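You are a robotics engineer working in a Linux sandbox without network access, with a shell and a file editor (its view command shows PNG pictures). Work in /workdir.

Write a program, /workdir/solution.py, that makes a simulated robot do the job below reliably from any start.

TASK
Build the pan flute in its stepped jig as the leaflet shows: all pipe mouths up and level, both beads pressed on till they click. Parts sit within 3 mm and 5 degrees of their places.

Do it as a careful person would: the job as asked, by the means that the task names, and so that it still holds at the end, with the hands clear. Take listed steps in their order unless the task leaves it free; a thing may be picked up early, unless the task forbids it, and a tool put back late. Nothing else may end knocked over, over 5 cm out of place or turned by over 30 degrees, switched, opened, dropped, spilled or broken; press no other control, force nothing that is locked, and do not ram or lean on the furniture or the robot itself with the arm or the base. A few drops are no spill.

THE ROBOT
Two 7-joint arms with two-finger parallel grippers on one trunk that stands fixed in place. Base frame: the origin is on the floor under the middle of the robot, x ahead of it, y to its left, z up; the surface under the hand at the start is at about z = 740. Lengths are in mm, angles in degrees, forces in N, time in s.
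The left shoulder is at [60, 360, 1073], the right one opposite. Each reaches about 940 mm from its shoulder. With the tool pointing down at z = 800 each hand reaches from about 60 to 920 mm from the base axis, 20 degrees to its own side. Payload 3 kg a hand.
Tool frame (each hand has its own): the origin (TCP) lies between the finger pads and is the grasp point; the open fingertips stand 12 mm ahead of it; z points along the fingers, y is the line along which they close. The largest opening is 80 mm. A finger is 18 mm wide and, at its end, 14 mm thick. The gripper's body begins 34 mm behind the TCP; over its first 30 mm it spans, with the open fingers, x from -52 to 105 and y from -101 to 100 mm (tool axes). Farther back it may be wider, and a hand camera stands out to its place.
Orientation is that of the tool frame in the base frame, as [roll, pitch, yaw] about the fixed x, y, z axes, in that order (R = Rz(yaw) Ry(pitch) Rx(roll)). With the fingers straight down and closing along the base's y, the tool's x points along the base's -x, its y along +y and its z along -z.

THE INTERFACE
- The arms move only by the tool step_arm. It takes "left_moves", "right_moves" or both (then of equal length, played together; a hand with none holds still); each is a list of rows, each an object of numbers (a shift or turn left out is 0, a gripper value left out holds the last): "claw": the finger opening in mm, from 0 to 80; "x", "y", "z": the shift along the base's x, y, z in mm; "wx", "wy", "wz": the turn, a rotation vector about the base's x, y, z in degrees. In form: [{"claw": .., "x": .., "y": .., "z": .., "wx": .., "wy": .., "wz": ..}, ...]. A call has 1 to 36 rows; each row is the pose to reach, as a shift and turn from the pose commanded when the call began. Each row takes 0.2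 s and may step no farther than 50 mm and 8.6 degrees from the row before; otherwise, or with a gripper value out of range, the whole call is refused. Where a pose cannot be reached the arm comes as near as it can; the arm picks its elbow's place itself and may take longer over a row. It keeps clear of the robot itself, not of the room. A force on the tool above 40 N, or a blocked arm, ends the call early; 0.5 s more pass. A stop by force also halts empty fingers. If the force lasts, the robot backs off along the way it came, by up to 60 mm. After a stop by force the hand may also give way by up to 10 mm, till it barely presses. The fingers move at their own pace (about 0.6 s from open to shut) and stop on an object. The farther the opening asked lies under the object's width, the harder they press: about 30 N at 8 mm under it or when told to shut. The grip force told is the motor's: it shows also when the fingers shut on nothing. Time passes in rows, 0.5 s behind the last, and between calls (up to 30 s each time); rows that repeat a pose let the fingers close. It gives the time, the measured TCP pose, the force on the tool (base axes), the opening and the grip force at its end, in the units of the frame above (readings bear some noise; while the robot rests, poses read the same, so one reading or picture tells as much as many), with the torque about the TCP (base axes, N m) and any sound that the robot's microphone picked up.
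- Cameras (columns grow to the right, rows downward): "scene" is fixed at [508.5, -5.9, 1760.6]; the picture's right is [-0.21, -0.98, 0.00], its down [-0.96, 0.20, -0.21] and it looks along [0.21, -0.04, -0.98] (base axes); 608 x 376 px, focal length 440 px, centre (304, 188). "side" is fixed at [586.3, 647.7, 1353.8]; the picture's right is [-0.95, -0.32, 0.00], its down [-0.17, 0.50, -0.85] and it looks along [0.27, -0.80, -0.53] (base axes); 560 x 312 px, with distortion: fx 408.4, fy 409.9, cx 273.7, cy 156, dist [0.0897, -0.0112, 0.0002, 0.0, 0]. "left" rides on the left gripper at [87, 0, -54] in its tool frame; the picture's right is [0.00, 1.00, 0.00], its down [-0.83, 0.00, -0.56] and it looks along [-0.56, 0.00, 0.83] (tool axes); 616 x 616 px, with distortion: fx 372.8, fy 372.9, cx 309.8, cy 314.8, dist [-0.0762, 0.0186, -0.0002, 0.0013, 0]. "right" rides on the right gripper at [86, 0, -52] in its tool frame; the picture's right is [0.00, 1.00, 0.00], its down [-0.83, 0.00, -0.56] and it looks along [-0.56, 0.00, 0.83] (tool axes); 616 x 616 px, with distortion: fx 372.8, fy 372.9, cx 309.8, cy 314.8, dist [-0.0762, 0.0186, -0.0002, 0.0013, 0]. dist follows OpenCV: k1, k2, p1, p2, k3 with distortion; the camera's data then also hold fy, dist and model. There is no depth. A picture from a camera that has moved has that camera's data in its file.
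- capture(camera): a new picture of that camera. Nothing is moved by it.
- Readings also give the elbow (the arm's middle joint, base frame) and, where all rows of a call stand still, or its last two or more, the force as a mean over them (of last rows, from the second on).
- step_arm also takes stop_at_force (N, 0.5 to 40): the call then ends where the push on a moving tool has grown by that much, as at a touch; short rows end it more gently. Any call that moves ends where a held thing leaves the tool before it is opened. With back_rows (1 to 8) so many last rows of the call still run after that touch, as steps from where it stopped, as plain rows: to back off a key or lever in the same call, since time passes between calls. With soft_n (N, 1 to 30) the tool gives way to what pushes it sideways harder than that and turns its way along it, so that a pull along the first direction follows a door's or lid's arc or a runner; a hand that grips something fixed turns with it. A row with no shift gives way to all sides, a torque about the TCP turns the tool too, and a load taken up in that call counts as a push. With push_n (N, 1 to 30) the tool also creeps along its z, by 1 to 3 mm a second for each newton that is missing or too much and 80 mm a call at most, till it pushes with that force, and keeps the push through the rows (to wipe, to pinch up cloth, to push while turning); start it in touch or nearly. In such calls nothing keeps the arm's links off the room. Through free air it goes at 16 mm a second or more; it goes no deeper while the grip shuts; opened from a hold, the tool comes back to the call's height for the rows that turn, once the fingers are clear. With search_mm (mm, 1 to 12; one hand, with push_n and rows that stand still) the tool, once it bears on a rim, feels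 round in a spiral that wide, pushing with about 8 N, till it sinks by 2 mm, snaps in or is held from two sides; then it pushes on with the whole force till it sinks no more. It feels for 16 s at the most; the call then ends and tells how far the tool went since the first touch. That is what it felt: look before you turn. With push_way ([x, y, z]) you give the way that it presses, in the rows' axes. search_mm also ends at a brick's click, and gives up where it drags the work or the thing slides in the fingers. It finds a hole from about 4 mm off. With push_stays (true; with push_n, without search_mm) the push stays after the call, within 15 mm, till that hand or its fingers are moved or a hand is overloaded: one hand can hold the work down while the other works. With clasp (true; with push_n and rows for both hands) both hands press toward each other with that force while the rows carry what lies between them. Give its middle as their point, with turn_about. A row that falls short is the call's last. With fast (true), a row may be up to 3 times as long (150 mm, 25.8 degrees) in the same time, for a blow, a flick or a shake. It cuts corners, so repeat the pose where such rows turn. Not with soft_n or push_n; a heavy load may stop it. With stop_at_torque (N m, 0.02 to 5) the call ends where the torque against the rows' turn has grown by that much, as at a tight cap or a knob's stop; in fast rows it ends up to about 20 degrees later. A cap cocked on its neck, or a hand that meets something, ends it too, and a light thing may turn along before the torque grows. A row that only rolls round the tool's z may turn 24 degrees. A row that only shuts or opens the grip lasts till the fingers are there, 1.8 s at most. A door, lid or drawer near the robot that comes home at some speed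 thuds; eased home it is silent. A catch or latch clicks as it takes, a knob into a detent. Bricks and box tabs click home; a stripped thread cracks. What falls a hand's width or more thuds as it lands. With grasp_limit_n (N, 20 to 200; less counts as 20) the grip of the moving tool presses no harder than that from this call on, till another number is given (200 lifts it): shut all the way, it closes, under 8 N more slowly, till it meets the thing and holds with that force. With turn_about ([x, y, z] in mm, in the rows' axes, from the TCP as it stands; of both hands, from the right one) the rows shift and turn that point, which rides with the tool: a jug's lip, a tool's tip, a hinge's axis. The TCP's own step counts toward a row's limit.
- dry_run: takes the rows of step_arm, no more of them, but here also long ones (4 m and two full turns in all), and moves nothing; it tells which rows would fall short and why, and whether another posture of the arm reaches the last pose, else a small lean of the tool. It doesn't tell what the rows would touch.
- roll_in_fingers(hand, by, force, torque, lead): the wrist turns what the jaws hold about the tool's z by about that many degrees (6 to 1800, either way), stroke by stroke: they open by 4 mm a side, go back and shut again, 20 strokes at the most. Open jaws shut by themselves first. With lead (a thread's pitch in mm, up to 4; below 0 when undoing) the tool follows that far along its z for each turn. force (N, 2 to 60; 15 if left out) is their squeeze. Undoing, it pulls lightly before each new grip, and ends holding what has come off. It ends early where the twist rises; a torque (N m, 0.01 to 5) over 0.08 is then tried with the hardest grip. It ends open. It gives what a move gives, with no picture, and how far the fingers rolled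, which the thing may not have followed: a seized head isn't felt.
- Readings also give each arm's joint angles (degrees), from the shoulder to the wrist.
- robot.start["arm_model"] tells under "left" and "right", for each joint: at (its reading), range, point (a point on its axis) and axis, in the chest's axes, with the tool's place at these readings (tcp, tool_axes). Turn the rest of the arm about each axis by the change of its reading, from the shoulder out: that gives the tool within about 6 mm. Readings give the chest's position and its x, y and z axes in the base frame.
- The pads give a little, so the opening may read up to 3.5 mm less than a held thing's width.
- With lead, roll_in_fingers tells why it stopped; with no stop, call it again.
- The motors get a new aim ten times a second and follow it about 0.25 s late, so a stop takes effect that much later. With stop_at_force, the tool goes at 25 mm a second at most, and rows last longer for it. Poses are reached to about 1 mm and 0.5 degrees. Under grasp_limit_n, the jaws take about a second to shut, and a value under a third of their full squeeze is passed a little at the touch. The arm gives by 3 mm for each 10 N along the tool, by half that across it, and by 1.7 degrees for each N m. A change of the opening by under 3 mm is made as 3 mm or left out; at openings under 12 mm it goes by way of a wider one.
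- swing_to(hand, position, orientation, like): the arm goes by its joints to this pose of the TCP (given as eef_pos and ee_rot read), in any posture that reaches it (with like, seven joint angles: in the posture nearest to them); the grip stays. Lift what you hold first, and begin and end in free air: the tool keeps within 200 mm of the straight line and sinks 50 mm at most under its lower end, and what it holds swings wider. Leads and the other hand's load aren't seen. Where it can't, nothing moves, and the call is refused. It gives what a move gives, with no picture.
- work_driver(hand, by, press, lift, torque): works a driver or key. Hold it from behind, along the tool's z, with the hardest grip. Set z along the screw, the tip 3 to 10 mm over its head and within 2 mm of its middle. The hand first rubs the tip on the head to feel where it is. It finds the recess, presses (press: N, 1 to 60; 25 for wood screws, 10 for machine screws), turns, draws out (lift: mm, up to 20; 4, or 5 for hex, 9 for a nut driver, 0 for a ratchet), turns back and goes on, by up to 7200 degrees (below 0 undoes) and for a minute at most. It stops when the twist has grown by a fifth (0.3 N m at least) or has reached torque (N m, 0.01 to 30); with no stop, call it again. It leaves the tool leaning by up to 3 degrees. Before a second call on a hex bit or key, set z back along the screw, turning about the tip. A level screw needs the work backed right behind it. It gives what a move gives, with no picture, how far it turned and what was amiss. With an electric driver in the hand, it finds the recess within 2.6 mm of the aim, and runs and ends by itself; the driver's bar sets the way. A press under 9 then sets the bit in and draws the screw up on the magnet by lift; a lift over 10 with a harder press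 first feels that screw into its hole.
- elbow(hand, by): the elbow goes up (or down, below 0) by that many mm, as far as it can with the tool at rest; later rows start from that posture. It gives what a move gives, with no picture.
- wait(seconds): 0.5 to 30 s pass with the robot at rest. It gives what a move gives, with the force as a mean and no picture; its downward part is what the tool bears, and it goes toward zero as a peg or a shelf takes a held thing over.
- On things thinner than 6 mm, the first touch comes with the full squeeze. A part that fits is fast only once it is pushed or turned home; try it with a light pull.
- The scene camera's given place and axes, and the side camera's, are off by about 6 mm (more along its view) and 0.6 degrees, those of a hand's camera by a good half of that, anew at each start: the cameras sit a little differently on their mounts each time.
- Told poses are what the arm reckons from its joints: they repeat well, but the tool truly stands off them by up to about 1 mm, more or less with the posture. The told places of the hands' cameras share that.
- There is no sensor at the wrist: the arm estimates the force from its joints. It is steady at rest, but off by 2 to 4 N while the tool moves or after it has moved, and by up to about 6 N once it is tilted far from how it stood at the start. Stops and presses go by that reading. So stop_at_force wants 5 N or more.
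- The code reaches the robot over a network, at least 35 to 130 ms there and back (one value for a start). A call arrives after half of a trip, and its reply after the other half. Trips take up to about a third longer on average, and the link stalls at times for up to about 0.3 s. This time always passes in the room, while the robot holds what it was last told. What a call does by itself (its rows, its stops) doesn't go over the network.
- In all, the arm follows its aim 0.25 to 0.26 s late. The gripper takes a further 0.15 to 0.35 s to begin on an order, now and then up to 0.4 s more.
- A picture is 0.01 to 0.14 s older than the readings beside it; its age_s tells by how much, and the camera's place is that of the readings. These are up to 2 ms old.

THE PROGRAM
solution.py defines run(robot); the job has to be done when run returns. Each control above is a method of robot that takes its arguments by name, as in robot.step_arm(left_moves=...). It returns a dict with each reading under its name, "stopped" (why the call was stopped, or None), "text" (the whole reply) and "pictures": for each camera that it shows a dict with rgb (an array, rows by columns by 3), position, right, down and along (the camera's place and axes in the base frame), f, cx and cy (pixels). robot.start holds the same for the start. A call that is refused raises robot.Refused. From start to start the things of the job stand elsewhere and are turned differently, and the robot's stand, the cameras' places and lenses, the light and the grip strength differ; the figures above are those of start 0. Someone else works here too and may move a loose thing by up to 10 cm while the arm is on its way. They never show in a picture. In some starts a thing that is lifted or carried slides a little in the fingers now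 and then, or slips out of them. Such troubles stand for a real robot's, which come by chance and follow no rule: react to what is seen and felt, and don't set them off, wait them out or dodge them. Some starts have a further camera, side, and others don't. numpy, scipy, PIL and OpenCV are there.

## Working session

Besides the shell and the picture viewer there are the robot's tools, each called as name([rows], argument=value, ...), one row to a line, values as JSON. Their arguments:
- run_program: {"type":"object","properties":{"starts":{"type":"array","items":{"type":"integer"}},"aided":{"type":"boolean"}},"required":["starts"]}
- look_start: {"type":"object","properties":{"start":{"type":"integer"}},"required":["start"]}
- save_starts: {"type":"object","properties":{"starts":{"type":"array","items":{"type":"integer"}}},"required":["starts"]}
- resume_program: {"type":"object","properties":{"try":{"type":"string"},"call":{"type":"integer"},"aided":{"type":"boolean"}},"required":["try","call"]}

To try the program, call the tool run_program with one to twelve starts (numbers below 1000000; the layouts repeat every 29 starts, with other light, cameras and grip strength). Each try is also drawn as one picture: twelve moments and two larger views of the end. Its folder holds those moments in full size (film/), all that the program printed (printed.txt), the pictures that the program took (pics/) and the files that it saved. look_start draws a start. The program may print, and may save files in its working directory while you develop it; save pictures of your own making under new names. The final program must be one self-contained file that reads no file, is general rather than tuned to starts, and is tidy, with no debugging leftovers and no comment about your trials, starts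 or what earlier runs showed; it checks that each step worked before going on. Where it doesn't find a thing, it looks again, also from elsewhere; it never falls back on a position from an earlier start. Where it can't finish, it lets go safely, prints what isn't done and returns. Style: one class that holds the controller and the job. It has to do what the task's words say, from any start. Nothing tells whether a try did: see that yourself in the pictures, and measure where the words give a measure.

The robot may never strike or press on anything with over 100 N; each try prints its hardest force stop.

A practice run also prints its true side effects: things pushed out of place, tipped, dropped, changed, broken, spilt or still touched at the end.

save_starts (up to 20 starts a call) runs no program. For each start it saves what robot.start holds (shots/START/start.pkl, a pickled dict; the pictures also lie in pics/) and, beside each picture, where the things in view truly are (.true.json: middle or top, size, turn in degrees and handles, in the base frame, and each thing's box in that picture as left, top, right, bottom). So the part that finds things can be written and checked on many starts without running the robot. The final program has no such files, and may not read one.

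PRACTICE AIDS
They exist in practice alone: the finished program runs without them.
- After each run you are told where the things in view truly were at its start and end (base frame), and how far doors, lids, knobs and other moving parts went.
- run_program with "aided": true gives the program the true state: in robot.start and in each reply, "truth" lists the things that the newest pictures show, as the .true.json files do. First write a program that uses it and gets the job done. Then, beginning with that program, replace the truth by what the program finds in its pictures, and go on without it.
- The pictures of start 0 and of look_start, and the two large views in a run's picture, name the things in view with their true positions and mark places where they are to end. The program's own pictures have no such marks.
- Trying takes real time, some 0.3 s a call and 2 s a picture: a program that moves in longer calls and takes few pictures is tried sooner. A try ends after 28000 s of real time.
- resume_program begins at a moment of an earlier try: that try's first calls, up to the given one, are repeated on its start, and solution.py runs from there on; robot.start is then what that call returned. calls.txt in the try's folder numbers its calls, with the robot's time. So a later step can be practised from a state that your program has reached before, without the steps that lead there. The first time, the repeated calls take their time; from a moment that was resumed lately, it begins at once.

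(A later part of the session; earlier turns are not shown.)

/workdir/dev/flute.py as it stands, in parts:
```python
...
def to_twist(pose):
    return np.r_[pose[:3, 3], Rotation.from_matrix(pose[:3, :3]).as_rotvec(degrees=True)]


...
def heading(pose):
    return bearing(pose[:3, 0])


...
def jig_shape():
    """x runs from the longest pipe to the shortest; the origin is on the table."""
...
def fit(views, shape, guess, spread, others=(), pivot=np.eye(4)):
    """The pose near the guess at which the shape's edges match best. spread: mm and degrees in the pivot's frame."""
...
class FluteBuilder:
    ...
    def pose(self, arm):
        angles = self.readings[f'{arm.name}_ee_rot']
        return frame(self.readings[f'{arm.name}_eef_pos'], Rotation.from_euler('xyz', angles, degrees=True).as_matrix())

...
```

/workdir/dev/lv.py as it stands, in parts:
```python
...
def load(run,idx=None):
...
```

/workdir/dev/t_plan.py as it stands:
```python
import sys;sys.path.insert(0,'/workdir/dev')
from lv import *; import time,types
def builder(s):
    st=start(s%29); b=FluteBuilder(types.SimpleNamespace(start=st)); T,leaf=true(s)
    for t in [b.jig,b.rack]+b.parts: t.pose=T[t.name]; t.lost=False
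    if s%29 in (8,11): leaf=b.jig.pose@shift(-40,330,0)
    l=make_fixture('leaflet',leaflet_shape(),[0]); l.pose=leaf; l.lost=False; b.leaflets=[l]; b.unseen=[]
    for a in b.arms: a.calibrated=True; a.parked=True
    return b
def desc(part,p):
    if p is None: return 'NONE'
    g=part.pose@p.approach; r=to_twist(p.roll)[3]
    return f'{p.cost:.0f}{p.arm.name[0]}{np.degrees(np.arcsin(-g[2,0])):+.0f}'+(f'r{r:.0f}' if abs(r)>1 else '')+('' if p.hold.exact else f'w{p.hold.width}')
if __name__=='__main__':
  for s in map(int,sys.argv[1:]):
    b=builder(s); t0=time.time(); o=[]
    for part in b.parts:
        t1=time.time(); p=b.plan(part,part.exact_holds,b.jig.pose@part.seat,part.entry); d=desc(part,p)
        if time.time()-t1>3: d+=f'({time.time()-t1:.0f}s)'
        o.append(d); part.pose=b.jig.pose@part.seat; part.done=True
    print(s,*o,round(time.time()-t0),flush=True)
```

```bash
cd /workdir; for r in 021_start201 013_start100; do echo == $r; grep -E "fit (jig|whole)" runs/$r/log.txt | awk 'NR<=8 || NR%8==0' | cut -c1-150 | head -16; cat runs/$r/printed.txt | head -8 | cut -c1-200; done; grep -n "def true" -A14 dev/t_plan.py | cut -c1-220; cat dev/lv.py
```

```text
== 021_start201
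[   11]     fit jig [0] sup 0.87 n 465 at [ 769.4 -184.7  739.1] -90.2 d [ 1.65  0.36 -0.91  0.23  0.35 -0.2 ] 0.1s
[   11]     fit jig [0] sup 0.58 n 465 at [ 769.3 -184.7  738.8] 89.7 d [-1.73 -0.29 -1.2  -0.12 -0.28 -0.26] 0.0s
[   15]     fit jig [1] sup 0.89 n 486 at [ 766.7 -184.6  741.6] -90.1 d [-2.1  -1.21  1.57 -0.22 -0.21  0.11] 0.1s
[   18]     fit jig [2] sup 0.86 n 510 at [ 765.  -185.3  739.9] -90.1 d [-0.61 -0.53 -0.08 -0.15 -0.12 -0.04] 0.1s
[   23]     fit jig [3] sup 0.87 n 449 at [ 764.4 -185.9  741. ] -90.5 d [ 0.11 -0.75  1.12  0.11 -0.09 -0.25] 0.1s
[   26]     fit jig [4] sup 0.84 n 498 at [ 765.7 -186.   738.4] -90.2 d [ 0.17  0.53 -1.5  -0.07  0.05 -0.04] 0.1s
[   28]     fit whole [0, 1, 2, 3, 4] sup 0.80 n 395 at [1056.4  -94.7  741.2] -80.4 d [ 0. -0.  0. -0. -0.  0.] 0.2s
[   31]     fit whole [0, 1, 2, 3, 4] sup 0.74 n 115 at [1084.3  391.3  741. ] -90.1 d [-0.  0.  0. -0. -0. -0.] 0.1s
TROUBLE t=97 n=47 pegged bar : the pegged bar does not go into its place
empty_hand t=99..113 right
move_aside t=113..134 pegged bar
move_aside t=134..154 pegged bar
move_aside t=154..175 pegged bar
move_aside t=175..195 pegged bar
move_aside t=195..215 pegged bar
move_aside t=215..235 pegged bar
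== 013_start100
[   10]     fit jig [0] sup 0.92 n 467 at [ 810.4 -140.8  743.4] -90.3 d [-1.22 -1.59  3.38 -0.21  0.03 -0.34] 0.0s
[   10]     fit jig [0] sup 0.62 n 468 at [ 810.4 -140.8  743.5] 89.6 d [ 1.17  1.55  3.46  0.21 -0.   -0.39] 0.0s
[   14]     fit jig [1] sup 0.87 n 486 at [ 819.9 -140.3  740.3] -90.3 d [-0.62  7.8   0.25 -0.17 -0.48  0.03] 0.1s
[   17]     fit jig [2] sup 0.87 n 506 at [ 815.5 -134.4  739.9] -90.1 d [-0.64  0.33 -0.08  0.12 -0.04  0.08] 0.0s
[   23]     fit jig [3] sup 0.89 n 445 at [ 814.3 -135.7  741.2] -90.5 d [ 0.98 -0.68  1.26 -0.04 -0.26 -0.45] 0.0s
[   26]     fit jig [4] sup 0.91 n 474 at [ 815.6 -134.9  739.5] -90.1 d [-0.08  0.66 -0.61  0.1   0.03  0.01] 0.1s
[   27]     fit whole [0, 1, 2, 3, 4] sup 0.93 n 152 at [1132.3  465.8  741.2] -89.9 d [-24.51   6.06   1.23  -0.18   0.08  -1.91] 0.0s
[   27]     fit whole [0, 1, 2, 3, 4] sup 0.95 n 396 at [1108.7  -95.1  741.8] -89.9 d [ 0.38  5.56  1.83 -0.25  0.1  -1.9 ] 0.2s
[   79]     fit whole [9] sup 0.98 n 37 at [ 814.8 -134.4  739.3] -90.2 d [-0.   -0.42 -0.03  0.05 -0.01 -0.18] 0.0s
[  211]     fit whole [29] sup 0.73 n 552 at [ 814.5 -135.   739.3] -90.2 d [ 0.83  0.01 -0.39 -0.06  0.    0.07] 0.0s
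[  326]     fit whole [46] sup 0.81 n 525 at [ 814.9 -134.6  739.6] -90.0 d [-0.09  0.01  0.12  0.01  0.01  0.11] 0.0s
[  453]     fit whole [65] sup 0.00 n 0 at [ 814.7 -134.7  739.9] -90.1 d [-0. -0. -0. -0.  0. -0.] 0.0s
peg [-0.  -0.   0.1] red [0.4 0.2 0.1] ora [ 0.2  0.3 -0.3] yel [ 0.1 -0.3  0.8] gre [ 0.1 -0.6 -0.3] tea [0.1 0.1 0.2] blu [-0.2  0.3  0.2] pur [-0.1 -0.4  0. ] upp [ 0.3 -0.1 -0.4] fir [0.5 0.3 0.3]
import sys,glob;sys.path.insert(0,'/workdir/dev')
from flute import *; from tl import *
import t_reach
def P(c,a,z=740): return shift(c[0],c[1],z)@turn('z',a)
def load(run,idx=None):
    D=pickle.load(open(f'/workdir/runs/{run}/views.pkl','rb')); V=[]
    for k,d in enumerate(D['views']):
        if idx is not None and k not in idx: continue
        A=d['pose'][:3,:3]
        v=make_view(dict(rgb=d['rgb'],position=d['pose'][:3,3],right=A[:,0],down=A[:,1],along=A[:,2],f=d['focal'][0],fy=d['focal'][1],cx=d['centre'][0],cy=d['centre'][1],dist=d['dist']))
        v.told=d['told']; v.pose=v.told@D['mount'][d['arm']]; v.d=d; v.id=k; v.tool=d['tool']
        v.solids=moved([Solid(s.pose,s.half+1,s.round) for s in hand_solids(d['gap'])[:7]],d['tool']); V.append(v)
    return D,V
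def true(s):
    th,pipes,rack,jig,leaf=t_reach.layout(s%29)
    g=lambda n:[P(t['centre'],t['yaw']) for t in th if n in t['name']]
    T={'jig':jig,'rack':rack,'pegged bar':g('pegged')[0],'upper bar':g('upper')[0],'first bead':g('bead')[0],'second bead':g('bead')[1]}
    for L,c in zip(PIPE_LENGTHS,PIPE_COLOURS): T[c+' pipe']=pipes[L]
    return T,leaf
def things():
    return [make_fixture('jig',jig_shape(),range(0,360,3)),make_fixture('rack',rack_shape(),range(0,180,3))]+make_parts()
```

```bash
cd /workdir; python - <<'E'
import sys; sys.path.insert(0,'dev')
from lv import *
np.set_printoptions(suppress=True,precision=2)
for r in ('013_start100','021_start201','021_start216'):
    D,V=load(r,range(5)); print(r,D['jig'][:3,3],heading(D['jig']),{k:to_twist(m) for k,m in D['mount'].items()},[v.d['arm'] for v in V])
    for v in V:
        f=fit([v],jig_shape(),D['jig'],(5,5,5,.5,.5,1.5)); print('   ',f.pose[:3,3],round(heading(f.pose),2),round(f.support,2))
E
grep -E "^\[ *[0-9]+\] mount" runs/013_start100/log.txt runs/021_start201/log.txt; grep -E "fit (rack|red pipe)" runs/013_start100/log.txt runs/021_start216/log.txt | head -8 | cut -c1-170
```

```text
013_start100 [ 814.08 -138.82  746.2 ] -90.02157484258511 {'left': array([0., 0., 0., 0., 0., 0.]), 'right': array([ 4.53,  0.73,  5.62, -0.42,  0.03, -0.28])} ['right', 'right', 'right', 'right', 'right']
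    [ 814.94 -134.8   739.87] -90.12 0.91
    [ 814.71 -135.98  741.1 ] -90.05 0.87
    [ 815.26 -134.78  740.27] -90.01 0.89
    [ 813.76 -135.85  741.29] -90.57 0.88
    [ 815.41 -134.97  739.56] -90.07 0.93
021_start201 [ 772.26 -185.59  729.01] -90.91954052331148 {'left': array([0., 0., 0., 0., 0., 0.]), 'right': array([ 2.45, -2.39, -2.05,  0.13, -0.31, -0.2 ])} ['right', 'right', 'right', 'right', 'right']
    [ 765.59 -185.79  739.36] -90.12 0.87
    [ 765.33 -186.69  740.78] -90.12 0.9
    [ 765.04 -185.6   740.04] -90.15 0.87
    [ 764.47 -186.08  741.02] -90.4 0.87
    [ 765.64 -186.16  738.43] -90.21 0.85
021_start216 [ 814.12 -135.05  739.52] -90.30515829302459 {'left': array([0., 0., 0., 0., 0., 0.]), 'right': array([ 0.13, -1.83, -2.48, -0.13,  0.24,  0.01])} ['right', 'right', 'right', 'right', 'right']
    [ 815.78 -135.43  739.74] -90.27 0.88
    [ 814.96 -135.93  740.32] -90.2 0.85
    [ 815.41 -135.36  740.31] -90.14 0.88
    [ 813.72 -135.92  740.88] -90.65 0.86
    [ 815.54 -135.76  739.24] -90.33 0.9
runs/013_start100/log.txt:[  583] mount left [0. 0. 0. 0. 0. 0.]
runs/013_start100/log.txt:[  583] mount right [ 4.53  0.73  5.62 -0.42  0.03 -0.28]
runs/021_start201/log.txt:[  978] mount left [0. 0. 0. 0. 0. 0.]
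runs/021_start201/log.txt:[  978] mount right [ 2.45 -2.39 -2.05  0.13 -0.31 -0.2 ]
runs/013_start100/log.txt:[   30]     fit rack [0, 1, 2, 3, 4] sup 0.75 n 615 at [760.9  70.3 740.3] -0.1 d [ 5.79  1.29  0.35  0.01  0.02 -0.08] 0.1s
runs/013_start100/log.txt:[   30]     fit rack [0, 1, 2, 3, 4] sup 0.47 n 460 at [ 815.  -107.5  740.6] 90.4 d [ 3.91 -7.67  0.56  0.06  0.05  3.37] 0.0s
runs/013_start100/log.txt:[   30]     fit rack [0, 1, 2, 3, 4] sup 0.13 n 526 at [ 836.9 -226.8  739.9] 167.8 d [10.98 -1.4  -0.08  0.01 -0.    2.84] 0.1s
runs/013_start100/log.txt:[   30]     fit rack [0, 1, 2, 3, 4] sup 0.23 n 524 at [ 903.7 -305.4  740. ] 104.4 d [-5.33  4.98 -0.02  0.   -0.01 -0.58] 0.1s
runs/013_start100/log.txt:[   34]     fit red pipe [0, 1, 2, 3, 4] sup 0.79 n 484 at [835.1  47.8 745.4] 0.0 d [ 0.23 -0.49  0.38 -0.02  0.02  0.  ] 0.1s
runs/013_start100/log.txt:[   34]     fit red pipe [0, 1, 2, 3, 4] sup 0.26 n 507 at [827.5  40.7 745. ] 0.0 d [-1.41  8.42  0.05 -0.01  0.02  0.  ] 0.2s
runs/013_start100/log.txt:[   34]     fit red pipe [0, 1, 2, 3, 4] sup 0.18 n 688 at [832.8  20.6 745. ] 0.0 d [-0.11  4.3  -0.02 -0.05 -0.01  0.  ] 0.1s
runs/013_start100/log.txt:[   34]     fit red pipe [0, 1, 2, 3, 4] sup 0.23 n 659 at [810.4  29.7 744.8] 0.0 d [-2.5   3.35 -0.18 -0.05 -0.01  0.  ] 0.2s
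```

```bash
cd /workdir; export OMP_NUM_THREADS=1 OPENBLAS_NUM_THREADS=1; python dev/t_survey.py v/s1.png 018_start27 021_start216 2>&1 | cut -c1-150; rm -f dev/surveys/15.pkl; (python dev/t_dry.py v/d1.png 0 1 2 3 4 5 6 7 8 11 > /tmp/a.txt 2>&1 &  python dev/t_dry.py v/d2.png 12 13 14 16 17 18 19 20 22 25 27 > /tmp/b.txt 2>&1; wait); cat /tmp/a.txt /tmp/b.txt | awk '{printf "%s ", $1; for(i=2;i<=NF;i++) if ($i ~ /rake|->|OK|FAIL|\(.*s\)/ || i==NF) printf "%s ", $i; print ""}' | cut -c1-260
```

```text
018_start27 27 2 2.0 1.9 1.6 1.9 2.0 2.1 1.8 1.8 1.9 2.2 1.8 2.5 9
021_start216 13 2 1.6 1.7 1.1 1.6 1.2 1.5 1.1 1.4 1.5 1.3 1.4 2.3 9
0 rake[-203,145]>[-233,145][-259,130][-285,115] e2.0(12s) OK 17 
1 OK 6 
2 OK 3 
3 rake[26,73]>[56,73][86,73][116,73][145,65][145,35] e2.9(13s) rake[-133,51]>[-125,80][-155,80][-185,80] e3.2(14s) OK 36 
4 peg:4r+0w7(4s) ->[19,-150]lean0/6 OK 7 
5 peg:4r+0w7(5s) ->[35,-140]lean0/10 OK 10 
6 OK 6 
7 OK 3 
8 peg:8r-16w7(4s) ->[-45,-155]lean0/6 OK 8 
11 ora:5r+24(3s) yel:7l+24(3s) tea:9r+32(7s) pur:8r-40(5s) OK 24 
12 rake[-108,75]>[-137,83][-163,68][-193,68][-222,60][-251,52][-280,45][-301,23] e0.4(18s) ora:5r+24(4s) yel:7l+24(4s) tea:9l+32(9s) pur:8r-40(5s) sec:1l+8(4s) ->[10,-165]lean0/20 OK 51 
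13 OK 5 
14 OK 4 
16 OK 4 
17 OK 4 
18 ora:5r+24(4s) yel:7l+24(4s) tea:9r+32(6s) pur:8r-40(4s) OK 23 
19 rake[-19,66]>[-48,74][-69,95][-90,116][-120,116][-146,101][-172,86][-198,71][-227,63] e2.2(23s) sec:4l-8(4s) ->[-60,-125]lean0/20 OK 33 
20 OK 5 
22 fir:2l-0(5s) ->[10,-195]lean0/16 rake[-299,-2]>[-273,13][-265,42][-244,64][-218,79] e0.8(7s) OK 16 
25 rake[101,64]>[131,64][161,64] e1.4(5s) OK 12 
27 fir:6r-8(3s) ->[251,-183]lean0/16 OK 6 
```

run_program(starts=[291,295,299,300,311,313,314,316,318,301], aided=true)

```text
start 291: the program ran to its end; ended at 448 s after 272 calls; force stops 0; side effects: none; picture: runs/024_start291/film.png
truly, at the start (base frame, mm): pegged flute bar middle [672.0, -205.0, 767.0], turned 0.0 degrees; upper flute bar middle [770.0, -269.0, 747.0], turned -177.0 degrees; flute pipe middle [785.0, 148.0, 812.0], turned -90.0 degrees; flute pipe middle [635.0, 148.0, 805.0], turned -90.0 degrees; flute pipe middle [760.0, 192.0, 798.0], turned -90.0 degrees; flute pipe middle [660.0, 192.0, 795.0], turned -90.0 degrees; flute pipe middle [735.0, 148.0, 790.0], turned -90.0 degrees; flute pipe middle [685.0, 148.0, 785.0], turned -90.0 degrees; flute pipe middle [710.0, 192.0, 780.0], turned -90.0 degrees; locking bead middle [671.0, -92.0, 749.0], turned 146.0 degrees; locking bead middle [624.0, -51.0, 749.0], turned 125.0 degrees; teal gift box left front ear middle [613.0, 386.0, 741.0], turned to -0.0 degrees (shut 90.0, open 0.0); teal gift box left side middle [613.0, 483.0, 741.0], turned to -0.0 degrees (shut 90.0, open 0.0); teal gift box inner wall middle [715.0, 329.0, 741.0], turned to -0.0 degrees (shut 90.0, open 0.0); teal gift box wall top middle [715.0, 357.0, 741.0], turned to -0.0 degrees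 (shut 90.0, open 0.0); teal gift box front wall middle [715.0, 386.0, 741.0], turned to -0.0 degrees (shut 90.0, open 0.0)
truly, at the end (base frame, mm): pegged flute bar middle [766.0, -36.0, 859.0], turned -90.0 degrees; upper flute bar middle [766.0, -36.0, 869.0], turned -90.0 degrees; flute pipe middle [765.0, 28.0, 828.0], turned -95.0 degrees; flute pipe middle [765.0, 7.0, 835.0], turned -124.0 degrees; flute pipe middle [765.0, -14.0, 842.0], turned -122.0 degrees; flute pipe middle [766.0, -35.0, 845.0], turned -123.0 degrees; flute pipe middle [766.0, -56.0, 850.0], turned -91.0 degrees; flute pipe middle [765.0, -77.0, 855.0], turned -31.0 degrees; flute pipe middle [765.0, -98.0, 860.0], turned -54.0 degrees; locking bead middle [766.0, -126.0, 885.0], turned -154.0 degrees; locking bead middle [766.0, 54.0, 885.0], turned 123.0 degrees
truly, parts that move: teal gift box left front ear turns from 90 (shut) to 0 (open) degrees: -0 at the start, -0 to -0 on the way, -0 at the end; teal gift box left side turns from 90 (shut) to 0 (open) degrees: -0 at the start, -0 to -0 on the way, -0 at the end; teal gift box inner wall turns from 90 (shut) to 0 (open) degrees: -0 at the start, -0 to -0 on the way, -0 at the end; teal gift box wall top turns from 90 (shut) to 0 (open) degrees: -0 at the start, -0 to -0 on the way, -0 at the end; teal gift box front wall turns from 90 (shut) to 0 (open) degrees: -0 at the start, -0 to -0 on the way, -0 at the end; teal gift box right front ear turns from 90 (shut) to 0 (open) degrees: -0 at the start, -0 to -0 on the way, -0 at the end
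TROUBLE t=308 n=186 purple pipe : the purple pipe does not go into its place
empty_hand t=309..328 right
The pan flute is built.
real 688 clock 448.3 clicks 2 leaflets 2

start 295: the program ran to its end; ended at 361 s after 229 calls; force stops 0; side effects: none; picture: runs/024_start295/film.png
truly, at the start (base frame, mm): pegged flute bar middle [493.0, 50.0, 767.0], turned 167.0 degrees; upper flute bar middle [312.0, 43.0, 747.0], turned -107.0 degrees; flute pipe middle [698.0, -85.0, 812.0], turned -180.0 degrees; flute pipe middle [698.0, 65.0, 805.0], turned 180.0 degrees; flute pipe middle [742.0, -60.0, 798.0], turned 180.0 degrees; flute pipe middle [742.0, 40.0, 795.0], turned 180.0 degrees; flute pipe middle [698.0, -35.0, 790.0], turned 180.0 degrees; flute pipe middle [698.0, 15.0, 785.0], turned 180.0 degrees; flute pipe middle [742.0, -10.0, 780.0], turned 180.0 degrees; locking bead middle [496.0, 127.0, 749.0], turned 31.0 degrees; locking bead middle [368.0, -122.0, 749.0], turned -169.0 degrees; leaflet middle [612.0, -357.0, 873.0], turned 175.0 degrees
truly, at the end (base frame, mm): pegged flute bar middle [516.0, -64.0, 859.0], turned 180.0 degrees; upper flute bar middle [516.0, -64.0, 869.0], turned 180.0 degrees; flute pipe middle [578.0, -65.0, 828.0], turned 160.0 degrees; flute pipe middle [557.0, -65.0, 835.0], turned 111.0 degrees; flute pipe middle [537.0, -64.0, 841.0], turned 120.0 degrees; flute pipe middle [516.0, -65.0, 845.0], turned 110.0 degrees; flute pipe middle [495.0, -64.0, 850.0], turned 120.0 degrees; flute pipe middle [473.0, -65.0, 855.0], turned 112.0 degrees; flute pipe middle [452.0, -65.0, 859.0], turned 119.0 degrees; locking bead middle [606.0, -64.0, 885.0], turned -37.0 degrees; locking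 bead middle [426.0, -64.0, 885.0], turned 65.0 degrees
truly, parts that move: teal gift box inner wall turns from 90 (shut) to 0 (open) degrees: -0 at the start, -0 to -0 on the way, -0 at the end; teal gift box right front ear turns from 90 (shut) to 0 (open) degrees: -0 at the start, -0 to -0 on the way, -0 at the end; teal gift box wall top turns from 90 (shut) to 0 (open) degrees: -0 at the start, -0 to -0 on the way, -0 at the end; teal gift box front wall turns from 90 (shut) to 0 (open) degrees: -0 at the start, -0 to -0 on the way, -0 at the end; teal gift box left front ear turns from 90 (shut) to 0 (open) degrees: -0 at the start, -0 to -0 on the way, -0 at the end
move_aside t=24..65 pegged bar
The pan flute is built.
real 556 clock 360.7 clicks 2 leaflets 2

start 299: the program ran to its end; ended at 806 s after 431 calls; force stops 0; side effects: none; picture: runs/024_start299/film.png
truly, at the start (base frame, mm): pegged flute bar middle [716.0, -251.0, 767.0], turned -177.0 degrees; upper flute bar middle [769.0, -332.0, 747.0], turned 10.0 degrees; flute pipe middle [785.0, 98.0, 812.0], turned -90.0 degrees; flute pipe middle [635.0, 98.0, 805.0], turned -90.0 degrees; flute pipe middle [760.0, 142.0, 798.0], turned -90.0 degrees; flute pipe middle [660.0, 142.0, 795.0], turned -90.0 degrees; flute pipe middle [735.0, 98.0, 790.0], turned -90.0 degrees; flute pipe middle [685.0, 98.0, 785.0], turned -90.0 degrees; flute pipe middle [710.0, 142.0, 780.0], turned -90.0 degrees; locking bead middle [652.0, -18.0, 749.0], turned 108.0 degrees; locking bead middle [655.0, -63.0, 749.0], turned 93.0 degrees; teal gift box left front ear middle [613.0, 336.0, 741.0], turned to -0.0 degrees (shut 90.0, open 0.0); teal gift box inner wall middle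 [715.0, 279.0, 741.0], turned to -0.0 degrees (shut 90.0, open 0.0); teal gift box wall top middle [715.0, 307.0, 741.0], turned to -0.0 degrees (shut 90.0, open 0.0); teal gift box front wall middle [715.0, 336.0, 741.0], turned to -0.0 degrees (shut 90.0, open 0.0); teal gift box left side middle [613.0, 433.0, 741.0], turned to -0.0 degrees (shut 90.0, open 0.0)
truly, at the end (base frame, mm): pegged flute bar middle [595.0, 254.0, 769.0], turned 87.0 degrees; upper flute bar middle [582.0, -76.0, 747.0], turned 90.0 degrees; flute pipe middle [766.0, -21.0, 828.0], turned -56.0 degrees; flute pipe middle [765.0, -43.0, 835.0], turned -101.0 degrees; flute pipe middle [765.0, -64.0, 842.0], turned -11.0 degrees; flute pipe middle [766.0, -84.0, 845.0], turned -101.0 degrees; flute pipe middle [766.0, -105.0, 850.0], turned 11.0 degrees; flute pipe middle [766.0, -128.0, 855.0], turned -79.0 degrees; flute pipe middle [765.0, -149.0, 860.0], turned 124.0 degrees; locking bead middle [652.0, -18.0, 749.0], turned 108.0 degrees; locking bead middle [655.0, -63.0, 749.0], turned 93.0 degrees
truly, parts that move: teal gift box left front ear turns from 90 (shut) to 0 (open) degrees: -0 at the start, -0 to -0 on the way, -0 at the end; teal gift box inner wall turns from 90 (shut) to 0 (open) degrees: -0 at the start, -0 to -0 on the way, 0 at the end; teal gift box wall top turns from 90 (shut) to 0 (open) degrees: -0 at the start, -0 to -0 on the way, 0 at the end; teal gift box front wall turns from 90 (shut) to 0 (open) degrees: -0 at the start, -0 to -0 on the way, -0 at the end; teal gift box left side turns from 90 (shut) to 0 (open) degrees: -0 at the start, -0 to -0 on the way, 0 at the end; teal gift box right front ear turns from 90 (shut) to 0 (open) degrees: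 -0 at the start, -0 to -0 on the way, 0 at the end
TROUBLE t=240 n=132 teal pipe : the teal pipe is not in the fingers as it was
empty_hand t=242..260 right
TROUBLE t=385 n=218 upper bar : the upper bar is not in the fingers as it was
empty_hand t=387..401 right
TROUBLE t=470 n=261 upper bar : the upper bar does not go into its place
empty_hand t=472..486 right
TROUBLE t=556 n=304 upper bar : the upper bar does not go into its place
empty_hand t=558..572 right
TROUBLE t=614 n=336 upper bar : the upper bar is not in the fingers as it was
empty_hand t=616..630 right
TROUBLE t=700 n=379 upper bar : the upper bar does not go into its place
empty_hand t=701..716 right
TROUBLE t=785 n=422 upper bar : the upper bar does not go into its place
empty_hand t=787..801 right
Not in place: upper bar, first bead, second bead (the upper bar does not go into its place).
real 1624 clock 805.7 clicks 0 leaflets 2

start 300: the program ran to its end; ended at 409 s after 237 calls; force stops 0; side effects: none; picture: runs/024_start300/film.png
truly, at the start (base frame, mm): pegged flute bar middle [339.0, 22.0, 767.0], turned -86.0 degrees; upper flute bar middle [261.0, 136.0, 747.0], turned -94.0 degrees; flute pipe middle [698.0, 15.0, 812.0], turned -180.0 degrees; flute pipe middle [698.0, 165.0, 805.0], turned 180.0 degrees; flute pipe middle [742.0, 40.0, 798.0], turned 180.0 degrees; flute pipe middle [742.0, 140.0, 795.0], turned 180.0 degrees; flute pipe middle [698.0, 65.0, 790.0], turned 180.0 degrees; flute pipe middle [698.0, 115.0, 785.0], turned 180.0 degrees; flute pipe middle [742.0, 90.0, 780.0], turned 180.0 degrees; locking bead middle [628.0, 128.0, 749.0], turned -91.0 degrees; locking bead middle [455.0, -59.0, 749.0], turned -14.0 degrees; leaflet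 middle [500.0, -243.0, 873.0], turned 171.0 degrees
truly, at the end (base frame, mm): pegged flute bar middle [516.0, 35.0, 859.0], turned 0.0 degrees; upper flute bar middle [516.0, 35.0, 869.0], turned -180.0 degrees; flute pipe middle [579.0, 35.0, 828.0], turned -150.0 degrees; flute pipe middle [558.0, 35.0, 835.0], turned -131.0 degrees; flute pipe middle [537.0, 35.0, 841.0], turned -120.0 degrees; flute pipe middle [516.0, 35.0, 845.0], turned -132.0 degrees; flute pipe middle [494.0, 35.0, 850.0], turned -81.0 degrees; flute pipe middle [473.0, 35.0, 855.0], turned -111.0 degrees; flute pipe middle [452.0, 35.0, 860.0], turned -120.0 degrees; locking bead middle [606.0, 35.0, 885.0], turned -131.0 degrees; locking bead middle [426.0, 35.0, 885.0], turned -73.0 degrees
truly, parts that move: teal gift box inner wall turns from 90 (shut) to 0 (open) degrees: -0 at the start, -0 to -0 on the way, -0 at the end; teal gift box wall top turns from 90 (shut) to 0 (open) degrees: -0 at the start, -0 to -0 on the way, -0 at the end; teal gift box front wall turns from 90 (shut) to 0 (open) degrees: -0 at the start, -0 to -0 on the way, -0 at the end; teal gift box right front ear turns from 90 (shut) to 0 (open) degrees: -0 at the start, -0 to -0 on the way, -0 at the end; teal gift box left front ear turns from 90 (shut) to 0 (open) degrees: -0 at the start, -0 to -0 on the way, -0 at the end
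TROUBLE t=288 n=170 upper bar : the upper bar is not where it was
seek t=289..313 upper bar
The pan flute is built.
real 570 clock 409.4 clicks 2 leaflets 2

start 311: the program ran to its end; ended at 359 s after 228 calls; force stops 0; side effects: none; picture: runs/024_start311/film.png
truly, at the start (base frame, mm): pegged flute bar middle [308.0, -152.0, 767.0], turned 104.0 degrees; upper flute bar middle [425.0, 27.0, 747.0], turned -170.0 degrees; flute pipe middle [698.0, -185.0, 812.0], turned -180.0 degrees; flute pipe middle [698.0, -35.0, 805.0], turned 180.0 degrees; flute pipe middle [742.0, -160.0, 798.0], turned 180.0 degrees; flute pipe middle [742.0, -60.0, 795.0], turned 180.0 degrees; flute pipe middle [698.0, -135.0, 790.0], turned 180.0 degrees; flute pipe middle [698.0, -85.0, 785.0], turned 180.0 degrees; flute pipe middle [742.0, -110.0, 780.0], turned 180.0 degrees; locking bead middle [502.0, -46.0, 749.0], turned -105.0 degrees; locking bead middle [624.0, 9.0, 749.0], turned -22.0 degrees; leaflet middle [492.0, -425.0, 873.0], turned 178.0 degrees
truly, at the end (base frame, mm): pegged flute bar middle [516.0, -165.0, 859.0], turned -180.0 degrees; upper flute bar middle [516.0, -165.0, 869.0], turned -180.0 degrees; flute pipe middle [578.0, -165.0, 828.0], turned 160.0 degrees; flute pipe middle [558.0, -165.0, 835.0], turned 120.0 degrees; flute pipe middle [536.0, -165.0, 842.0], turned 131.0 degrees; flute pipe middle [516.0, -165.0, 845.0], turned 119.0 degrees; flute pipe middle [495.0, -165.0, 850.0], turned 120.0 degrees; flute pipe middle [473.0, -165.0, 855.0], turned 121.0 degrees; flute pipe middle [453.0, -165.0, 859.0], turned 118.0 degrees; locking bead middle [426.0, -166.0, 885.0], turned -163.0 degrees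; locking bead middle [606.0, -165.0, 885.0], turned -84.0 degrees; leaflet middle [492.0, -425.0, 873.0], turned 178.0 degrees
truly, parts that move: teal gift box inner wall turns from 90 (shut) to 0 (open) degrees: -0 at the start, -0 to -0 on the way, -0 at the end; teal gift box wall top turns from 90 (shut) to 0 (open) degrees: -0 at the start, -0 to -0 on the way, -0 at the end; teal gift box right front ear turns from 90 (shut) to 0 (open) degrees: -0 at the start, -0 to -0 on the way, -0 at the end; teal gift box front wall turns from 90 (shut) to 0 (open) degrees: -0 at the start, -0 to -0 on the way, -0 at the end; teal gift box left front ear turns from 90 (shut) to 0 (open) degrees: -0 at the start, -0 to -0 on the way, -0 at the end
The pan flute is built.
real 527 clock 359.4 clicks 2 leaflets 2

start 313: the program ran to its end; ended at 355 s after 226 calls; force stops 0; side effects: none; picture: runs/024_start313/film.png
truly, at the start (base frame, mm): pegged flute bar middle [579.0, 231.0, 767.0], turned -175.0 degrees; upper flute bar middle [351.0, 199.0, 747.0], turned -153.0 degrees; flute pipe middle [698.0, 15.0, 812.0], turned 180.0 degrees; flute pipe middle [698.0, 165.0, 805.0], turned 180.0 degrees; flute pipe middle [742.0, 40.0, 798.0], turned 180.0 degrees; flute pipe middle [742.0, 140.0, 795.0], turned 180.0 degrees; flute pipe middle [698.0, 65.0, 790.0], turned 180.0 degrees; flute pipe middle [698.0, 115.0, 785.0], turned 180.0 degrees; flute pipe middle [742.0, 90.0, 780.0], turned 180.0 degrees; locking bead middle [560.0, 156.0, 749.0], turned 159.0 degrees; locking bead middle [618.0, -67.0, 749.0], turned 73.0 degrees; leaflet middle [458.0, -231.0, 873.0], turned -179.0 degrees
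truly, at the end (base frame, mm): pegged flute bar middle [515.0, 35.0, 859.0], turned -180.0 degrees; upper flute bar middle [515.0, 35.0, 869.0], turned -180.0 degrees; flute pipe middle [578.0, 35.0, 828.0], turned -150.0 degrees; flute pipe middle [557.0, 35.0, 835.0], turned -131.0 degrees; flute pipe middle [536.0, 34.0, 842.0], turned -120.0 degrees; flute pipe middle [515.0, 35.0, 845.0], turned -133.0 degrees; flute pipe middle [494.0, 35.0, 850.0], turned -150.0 degrees; flute pipe middle [473.0, 35.0, 855.0], turned -111.0 degrees; flute pipe middle [452.0, 35.0, 860.0], turned -120.0 degrees; locking bead middle [425.0, 35.0, 885.0], turned -161.0 degrees; locking bead middle [605.0, 35.0, 885.0], turned -35.0 degrees
truly, parts that move: teal gift box inner wall turns from 90 (shut) to 0 (open) degrees: -0 at the start, -0 to -0 on the way, -0 at the end; teal gift box left front ear turns from 90 (shut) to 0 (open) degrees: -0 at the start, -0 to -0 on the way, -0 at the end; teal gift box wall top turns from 90 (shut) to 0 (open) degrees: -0 at the start, -0 to -0 on the way, -0 at the end; teal gift box front wall turns from 90 (shut) to 0 (open) degrees: -0 at the start, -0 to -0 on the way, -0 at the end; teal gift box right front ear turns from 90 (shut) to 0 (open) degrees: -0 at the start, -0 to -0 on the way, -0 at the end
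The pan flute is built.
real 539 clock 355.2 clicks 2 leaflets 1

start 314: the program ran to its end; ended at 636 s after 196 calls; force stops 0; side effects: flute green on the floor; picture: runs/024_start314/film.png
truly, at the start (base frame, mm): pegged flute bar middle [649.0, -177.0, 767.0], turned -110.0 degrees; upper flute bar middle [693.0, -351.0, 747.0], turned 1.0 degrees; flute pipe middle [785.0, 98.0, 812.0], turned -90.0 degrees; flute pipe middle [635.0, 98.0, 805.0], turned -90.0 degrees; flute pipe middle [760.0, 142.0, 798.0], turned -90.0 degrees; flute pipe middle [660.0, 142.0, 795.0], turned -90.0 degrees; flute pipe middle [735.0, 98.0, 790.0], turned -90.0 degrees; flute pipe middle [685.0, 98.0, 785.0], turned -90.0 degrees; flute pipe middle [710.0, 142.0, 780.0], turned -90.0 degrees; locking bead middle [567.0, 122.0, 749.0], turned 124.0 degrees; locking bead middle [674.0, -31.0, 749.0], turned -91.0 degrees; teal gift box left front ear middle [613.0, 336.0, 741.0], turned to -0.0 degrees (shut 90.0, open 0.0); teal gift box left side middle [613.0, 433.0, 741.0], turned to -0.0 degrees (shut 90.0, open 0.0); teal gift box wall top middle [715.0, 307.0, 741.0], turned to -0.0 degrees (shut 90.0, open 0.0); teal gift box inner wall middle [715.0, 278.0, 741.0], turned to -0.0 degrees (shut 90.0, open 0.0); teal gift box front wall middle [715.0, 336.0, 741.0], turned to -0.0 degrees (shut 90.0, open 0.0)
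truly, at the end (base frame, mm): pegged flute bar middle [765.0, -85.0, 859.0], turned -90.0 degrees; upper flute bar middle [693.0, -351.0, 747.0], turned 1.0 degrees; flute pipe middle [765.0, -22.0, 828.0], turned -51.0 degrees; flute pipe middle [766.0, -42.0, 835.0], turned -100.0 degrees; flute pipe middle [766.0, -65.0, 842.0], turned -20.0 degrees; flute pipe middle [356.0, 333.0, 8.0], turned -50.0 degrees; flute pipe middle [735.0, 98.0, 790.0], turned -90.0 degrees; flute pipe middle [685.0, 98.0, 785.0], turned -90.0 degrees; flute pipe middle [710.0, 142.0, 780.0], turned -90.0 degrees; locking bead middle [566.0, 120.0, 749.0], turned 126.0 degrees; locking bead middle [674.0, -31.0, 749.0], turned -91.0 degrees
truly, parts that move: teal gift box left front ear turns from 90 (shut) to 0 (open) degrees: -0 at the start, -0 to -0 on the way, -0 at the end; teal gift box left side turns from 90 (shut) to 0 (open) degrees: -0 at the start, -0 to -0 on the way, -0 at the end; teal gift box wall top turns from 90 (shut) to 0 (open) degrees: -0 at the start, -0 to -0 on the way, -0 at the end; teal gift box inner wall turns from 90 (shut) to 0 (open) degrees: -0 at the start, -0 to -0 on the way, -0 at the end; teal gift box front wall turns from 90 (shut) to 0 (open) degrees: -0 at the start, -0 to -0 on the way, -0 at the end; teal gift box right front ear turns from 90 (shut) to 0 (open) degrees: -0 at the start, -0 to -0 on the way, -0 at the end
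TROUBLE t=172 n=95 green pipe : the green pipe slipped out of the fingers
TROUBLE t=242 n=113 green pipe : the green pipe is nowhere to be seen
TROUBLE t=354 n=135 green pipe : the green pipe is nowhere to be seen
TROUBLE t=455 n=158 green pipe : the green pipe is nowhere to be seen
TROUBLE t=527 n=177 green pipe : the green pipe is nowhere to be seen
TROUBLE t=613 n=195 green pipe : the green pipe is nowhere to be seen
Not in place: green pipe, teal pipe, blue pipe, purple pipe, upper bar, first bead, second bead (the green pipe is nowhere to be seen).
real 882 clock 635.8 clicks 0 leaflets 2

start 316: the program ran to its end; ended at 418 s after 241 calls; force stops 0; side effects: none; picture: runs/024_start316/film.png
truly, at the start (base frame, mm): pegged flute bar middle [351.0, 68.0, 767.0], turned -94.0 degrees; upper flute bar middle [266.0, 67.0, 747.0], turned -70.0 degrees; flute pipe middle [698.0, 15.0, 812.0], turned 180.0 degrees; flute pipe middle [698.0, 165.0, 805.0], turned 180.0 degrees; flute pipe middle [742.0, 40.0, 798.0], turned 180.0 degrees; flute pipe middle [742.0, 140.0, 795.0], turned 180.0 degrees; flute pipe middle [698.0, 65.0, 790.0], turned 180.0 degrees; flute pipe middle [698.0, 115.0, 785.0], turned 180.0 degrees; flute pipe middle [742.0, 90.0, 780.0], turned 180.0 degrees; locking bead middle [531.0, 193.0, 749.0], turned -21.0 degrees; locking bead middle [639.0, -58.0, 749.0], turned 138.0 degrees; leaflet middle [480.0, -235.0, 873.0], turned -171.0 degrees
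truly, at the end (base frame, mm): pegged flute bar middle [516.0, 35.0, 859.0], turned 180.0 degrees; upper flute bar middle [516.0, 35.0, 869.0], turned 180.0 degrees; flute pipe middle [578.0, 35.0, 827.0], turned 169.0 degrees; flute pipe middle [558.0, 35.0, 835.0], turned -131.0 degrees; flute pipe middle [537.0, 35.0, 842.0], turned -120.0 degrees; flute pipe middle [516.0, 35.0, 845.0], turned -131.0 degrees; flute pipe middle [495.0, 35.0, 850.0], turned -150.0 degrees; flute pipe middle [474.0, 35.0, 855.0], turned -112.0 degrees; flute pipe middle [452.0, 35.0, 860.0], turned -120.0 degrees; locking bead middle [426.0, 35.0, 885.0], turned 37.0 degrees; locking bead middle [606.0, 35.0, 885.0], turned 97.0 degrees
truly, parts that move: teal gift box inner wall turns from 90 (shut) to 0 (open) degrees: -0 at the start, -0 to -0 on the way, -0 at the end; teal gift box wall top turns from 90 (shut) to 0 (open) degrees: -0 at the start, -0 to -0 on the way, -0 at the end; teal gift box right front ear turns from 90 (shut) to 0 (open) degrees: -0 at the start, -0 to -0 on the way, -0 at the end; teal gift box front wall turns from 90 (shut) to 0 (open) degrees: -0 at the start, -0 to -0 on the way, -0 at the end; teal gift box left front ear turns from 90 (shut) to 0 (open) degrees: -0 at the start, -0 to -0 on the way, -0 at the end
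TROUBLE t=329 n=192 first bead : the first bead is not where it was
seek t=330..356 first bead
The pan flute is built.
real 602 clock 418.4 clicks 2 leaflets 2

start 318: the program ran to its end; ended at 366 s after 233 calls; force stops 0; side effects: none; picture: runs/024_start318/film.png
truly, at the start (base frame, mm): pegged flute bar middle [779.0, -354.0, 767.0], turned -6.0 degrees; upper flute bar middle [581.0, -129.0, 747.0], turned 97.0 degrees; flute pipe middle [785.0, 48.0, 812.0], turned -90.0 degrees; flute pipe middle [635.0, 48.0, 805.0], turned -90.0 degrees; flute pipe middle [760.0, 92.0, 798.0], turned -90.0 degrees; flute pipe middle [660.0, 92.0, 795.0], turned -90.0 degrees; flute pipe middle [735.0, 48.0, 790.0], turned -90.0 degrees; flute pipe middle [685.0, 48.0, 785.0], turned -90.0 degrees; flute pipe middle [710.0, 92.0, 780.0], turned -90.0 degrees; locking bead middle [644.0, -93.0, 749.0], turned -78.0 degrees; locking bead middle [701.0, -218.0, 749.0], turned -17.0 degrees; teal gift box left front ear middle [613.0, 286.0, 741.0], turned to -0.0 degrees (shut 90.0, open 0.0); teal gift box inner wall middle [715.0, 228.0, 741.0], turned to -0.0 degrees (shut 90.0, open 0.0); teal gift box wall top middle [715.0, 257.0, 741.0], turned to -0.0 degrees (shut 90.0, open 0.0); teal gift box front wall middle [715.0, 286.0, 741.0], turned to -0.0 degrees (shut 90.0, open 0.0); teal gift box left side middle [613.0, 383.0, 741.0], turned to -0.0 degrees (shut 90.0, open 0.0)
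truly, at the end (base frame, mm): pegged flute bar middle [766.0, -135.0, 859.0], turned 90.0 degrees; upper flute bar middle [766.0, -135.0, 869.0], turned 90.0 degrees; flute pipe middle [765.0, -71.0, 828.0], turned -54.0 degrees; flute pipe middle [765.0, -93.0, 835.0], turned -89.0 degrees; flute pipe middle [765.0, -114.0, 842.0], turned -40.0 degrees; flute pipe middle [765.0, -135.0, 845.0], turned -89.0 degrees; flute pipe middle [765.0, -156.0, 850.0], turned 11.0 degrees; flute pipe middle [765.0, -177.0, 855.0], turned -90.0 degrees; flute pipe middle [765.0, -197.0, 860.0], turned -71.0 degrees; locking bead middle [766.0, -45.0, 885.0], turned -42.0 degrees; locking bead middle [766.0, -225.0, 886.0], turned 48.0 degrees
truly, parts that move: teal gift box left front ear turns from 90 (shut) to 0 (open) degrees: -0 at the start, -0 to -0 on the way, -0 at the end; teal gift box inner wall turns from 90 (shut) to 0 (open) degrees: -0 at the start, -0 to -0 on the way, -0 at the end; teal gift box wall top turns from 90 (shut) to 0 (open) degrees: -0 at the start, -0 to -0 on the way, -0 at the end; teal gift box front wall turns from 90 (shut) to 0 (open) degrees: -0 at the start, -0 to -0 on the way, -0 at the end; teal gift box left side turns from 90 (shut) to 0 (open) degrees: -0 at the start, -0 to -0 on the way, -0 at the end; teal gift box right front ear turns from 90 (shut) to 0 (open) degrees: -0 at the start, -0 to -0 on the way, -0 at the end
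The pan flute is built.
real 576 clock 365.6 clicks 2 leaflets 2

start 301: the program ran to its end; ended at 539 s after 285 calls; force stops 0; side effects: none; picture: runs/024_start301/film.png
truly, at the start (base frame, mm): pegged flute bar middle [721.0, -206.0, 767.0], turned 175.0 degrees; upper flute bar middle [705.0, -298.0, 747.0], turned -7.0 degrees; flute pipe middle [835.0, 148.0, 812.0], turned -90.0 degrees; flute pipe middle [685.0, 148.0, 805.0], turned -90.0 degrees; flute pipe middle [810.0, 192.0, 798.0], turned -90.0 degrees; flute pipe middle [710.0, 192.0, 795.0], turned -90.0 degrees; flute pipe middle [785.0, 148.0, 790.0], turned -90.0 degrees; flute pipe middle [735.0, 148.0, 785.0], turned -90.0 degrees; flute pipe middle [760.0, 192.0, 780.0], turned -90.0 degrees; locking bead middle [676.0, 82.0, 749.0], turned 120.0 degrees; locking bead middle [720.0, -94.0, 749.0], turned 55.0 degrees; teal gift box left front ear middle [663.0, 386.0, 741.0], turned to -0.0 degrees (shut 90.0, open 0.0); teal gift box inner wall middle [765.0, 328.0, 741.0], turned to -0.0 degrees (shut 90.0, open 0.0); teal gift box wall top middle [765.0, 357.0, 741.0], turned to -0.0 degrees (shut 90.0, open 0.0); teal gift box left side middle [663.0, 483.0, 741.0], turned to -0.0 degrees (shut 90.0, open 0.0); teal gift box front wall middle [765.0, 386.0, 741.0], turned to -0.0 degrees (shut 90.0, open 0.0)
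truly, at the end (base frame, mm): pegged flute bar middle [816.0, -35.0, 859.0], turned -90.0 degrees; upper flute bar middle [816.0, -34.0, 869.0], turned -90.0 degrees; flute pipe middle [816.0, 28.0, 827.0], turned -111.0 degrees; flute pipe middle [815.0, 7.0, 835.0], turned -90.0 degrees; flute pipe middle [815.0, -14.0, 842.0], turned -125.0 degrees; flute pipe middle [816.0, -35.0, 845.0], turned -33.0 degrees; flute pipe middle [815.0, -56.0, 850.0], turned -39.0 degrees; flute pipe middle [815.0, -77.0, 855.0], turned -19.0 degrees; flute pipe middle [815.0, -98.0, 860.0], turned -31.0 degrees; locking bead middle [816.0, 55.0, 885.0], turned 51.0 degrees; locking bead middle [816.0, -125.0, 885.0], turned 93.0 degrees
truly, parts that move: teal gift box left front ear turns from 90 (shut) to 0 (open) degrees: -0 at the start, -0 to -0 on the way, -0 at the end; teal gift box inner wall turns from 90 (shut) to 0 (open) degrees: -0 at the start, -0 to -0 on the way, -0 at the end; teal gift box wall top turns from 90 (shut) to 0 (open) degrees: -0 at the start, -0 to -0 on the way, -0 at the end; teal gift box left side turns from 90 (shut) to 0 (open) degrees: -0 at the start, -0 to -0 on the way, -0 at the end; teal gift box front wall turns from 90 (shut) to 0 (open) degrees: -0 at the start, -0 to -0 on the way, -0 at the end; teal gift box right front ear turns from 90 (shut) to 0 (open) degrees: -0 at the start, -0 to -0 on the way, -0 at the end
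TROUBLE t=265 n=134 green pipe : the green pipe does not go into its place
empty_hand t=267..303 right
press t=524..535 second bead
The pan flute is built.
real 835 clock 539.1 clicks 2 leaflets 2
```

```bash
cd /workdir; cat dev/lg.sh; grep -nE "CHECKPOINT|TROUBLE|pegged|TRUE" runs/024_start299/log.txt | cut -c1-190 | sed -n 1,60p
```

```text
# lg.sh RUN pattern [n] [width] : log from the pattern on
sed -n "/$2/,\$p" /workdir/runs/$1/log.txt | grep -v "^\[ *[0-9]*\] \(confirm\|inspect\|sight_jig\|use\|above_seat\|CHECKPOINT\|view_of\|release\|check_seat\)" | grep -v "${5:-zzzz}" | sed -E 's/q \[[^]]*\]//; s/^\[ *[0-9]+\] //; s/namespace.*//; s/ +/ /g; s/claw=None //; s/stop_at_force/saf/' | cut -c1-${4:-200} | head -${3:-40}
9:[    7]     TRUE bead17:[652,-18,749]/0 bead17:[655,-63,749]/0
11:[    7] view_of right [766. -76. 790.] 420 0 -20 jig pegged bar red pipe orange pipe yellow pipe green pipe teal pipe blue pipe purple pipe upper bar first bead second bead
14:[   11]     TRUE bead17:[652,-18,749]/0 bead17:[655,-63,749]/0
19:[   12] view_of right [764.7 -82.8 790. ] 420 80 0 jig pegged bar red pipe orange pipe yellow pipe green pipe teal pipe blue pipe purple pipe upper bar first bead second bead
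22:[   16]     TRUE bead17:[652,-18,749]/0 bead17:[655,-63,749]/0
26:[   16] view_of right [765.2 -85.  790. ] 380 120 -30 jig pegged bar red pipe orange pipe yellow pipe green pipe teal pipe blue pipe purple pipe upper bar first bead second bead
29:[   19]     TRUE bead17:[652,-18,749]/0 bead17:[655,-63,749]/0
33:[   19] view_of right [765.6 -85.  790.1] 480 0 20 jig pegged bar red pipe orange pipe yellow pipe green pipe teal pipe blue pipe purple pipe upper bar first bead second bead
36:[   25]     TRUE bead17:[652,-18,749]/0 bead17:[655,-63,749]/0
40:[   25] view_of right [765.5 -85.  790.1] 400 -75 -10 jig pegged bar red pipe orange pipe yellow pipe green pipe teal pipe blue pipe purple pipe upper bar first bead second bead
43:[   29]     TRUE bead17:[652,-18,749]/0 bead17:[655,-63,749]/0
60:[   35] spot pegged bar [#0,#1,#2,#3,#4] [765.3 -85.  740.1] 450 3.0
61:[   40]     fit pegged bar [0, 1, 2, 3, 4] sup 0.79 n 2007 at [ 715.9 -250.4  740.5] 2.6 d [-0.  0.  0. -0. -0.  0.] 0.7s
104:[   52] CHECKPOINT 13 free_bead first bead
106:[   52] CHECKPOINT 13 free_bead second bead
108:[   52] install pegged bar
109:[   52] CHECKPOINT 13 advance pegged bar
110:[   52] fetch pegged bar
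111:[   52] plan pegged bar 91holds [765.3 -85.  832.1] 16
113:[   53] pick pegged bar namespace(cost=np.float64(0.817419666524074), arm=namespace(
117:[   68]     TRUE bead17:[652,-18,749]/0 bead17:[655,-63,749]/0
119:[   68] confirm pegged bar #5
120:[   69]     fit pegged bar [5] sup 0.79 n 272 at [ 715.4 -251.6  739.1] 2.7 d [-0.53 -1.12 -1.38  0.04 -0.03  0.01] 0.1s
124:[   72]     TRUE bead17:[652,-18,749]/0 bead17:[655,-63,749]/0
126:[   72] confirm pegged bar #6 [1,0.7,0.4]
127:[   72]     fit pegged bar [6] sup 0.85 n 210 at [ 715.6 -251.6  739.2] 2.6 d [ 0.15 -0.04  0.05  0.02  0.04 -0.01] 0.0s
131:[   78]     TRUE bead17:[652,-18,749]/0 bead17:[655,-63,749]/0
135:[   78]     fit pegged bar [7] sup 0.89 n 193 at [ 715.1 -252.2  793.5] 2.5 d [ 0.02  0.45  0.02  0.06 -0.09  0.1 ] 0.0s
136:[   78]     fit pegged bar [7] sup 0.89 n 193 at [ 715.1 -252.2  793.5] 2.5 d [ 0.02  0.45  0.02  0.07 -0.09  0.1 ] 0.0s
137:[   78] CHECKPOINT 22 seat right
141:[   91]     TRUE bead17:[652,-18,749]/0 bead17:[655,-63,749]/0
145:[   91]     fit pegged bar [8] sup 0.86 n 193 at [733.3 -84.5 853.9] -89.9 d [-0.02  0.42  0.1  -0.02 -0.04  0.11] 0.0s
146:[   91]     fit pegged bar [8] sup 0.86 n 193 at [733.3 -84.5 853.9] -89.9 d [-0.02  0.42  0.1  -0.03 -0.04  0.11] 0.0s
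150:[   94]     TRUE bead17:[652,-18,749]/0 bead17:[655,-63,749]/0
154:[   94]     fit pegged bar [9] sup 0.85 n 193 at [763.6 -84.2 850.8] -90.3 d [0.01 0.42 0.07 0.02 0.01 0.11] 0.0s
155:[   94]     fit pegged bar [9] sup 0.85 n 193 at [763.6 -84.2 850.8] -90.3 d [0.01 0.42 0.07 0.03 0.01 0.11] 0.0s
160:[   99]     TRUE bead17:[652,-18,749]/0 bead17:[655,-63,749]/0
164:[   99]     fit pegged bar [10] sup 0.81 n 193 at [764.3 -84.6 831.1] -90.3 d [-0.01  0.44  0.03  0.01  0.19  0.07] 0.0s
165:[   99]     fit pegged bar [10] sup 0.81 n 193 at [764.3 -84.6 831.1] -90.3 d [-0.01  0.44  0.03  0.    0.19  0.07] 0.0s
169:[  104]     TRUE bead17:[652,-18,749]/0 bead17:[655,-63,749]/0
172:[  104] check_seat right pegged bar #11
175:[  104] confirm pegged bar #11 [1.2,1.2,1.0]
176:[  104]     fit pegged bar [11] sup 0.80 n 268 at [764.6 -84.7 831. ] -90.2 d [-0.14  0.9  -0.94  0.01 -0.05 -0.15] 0.0s
178:[  104] CHECKPOINT 32 advance pegged bar
181:[  104] CHECKPOINT 32 advance red pipe
189:[  110]     TRUE bead17:[652,-18,749]/0 bead17:[655,-63,749]/0
196:[  114]     TRUE bead17:[652,-18,749]/0 bead17:[655,-63,749]/0
203:[  119]     TRUE bead17:[652,-18,749]/0 bead17:[655,-63,749]/0
209:[  119] CHECKPOINT 40 seat right
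213:[  126]     TRUE bead17:[652,-18,749]/0 bead17:[655,-63,749]/0
222:[  130]     TRUE bead17:[652,-18,749]/0 bead17:[655,-63,749]/0
232:[  139]     TRUE pipe135:[765,-23,828]/1 bead17:[652,-18,749]/0 bead17:[655,-63,749]/0
241:[  144]     TRUE bead17:[652,-18,749]/0 bead17:[655,-63,749]/0
250:[  144] CHECKPOINT 50 advance red pipe
253:[  144] CHECKPOINT 50 advance orange pipe
261:[  148]     TRUE bead17:[652,-18,749]/0 bead17:[655,-63,749]/0
268:[  151]     TRUE bead17:[652,-18,749]/0 bead17:[655,-63,749]/0
275:[  156]     TRUE bead17:[652,-18,749]/0 bead17:[655,-63,749]/0
281:[  157] CHECKPOINT 58 seat right
285:[  162]     TRUE bead17:[652,-18,749]/0 bead17:[655,-63,749]/0
```

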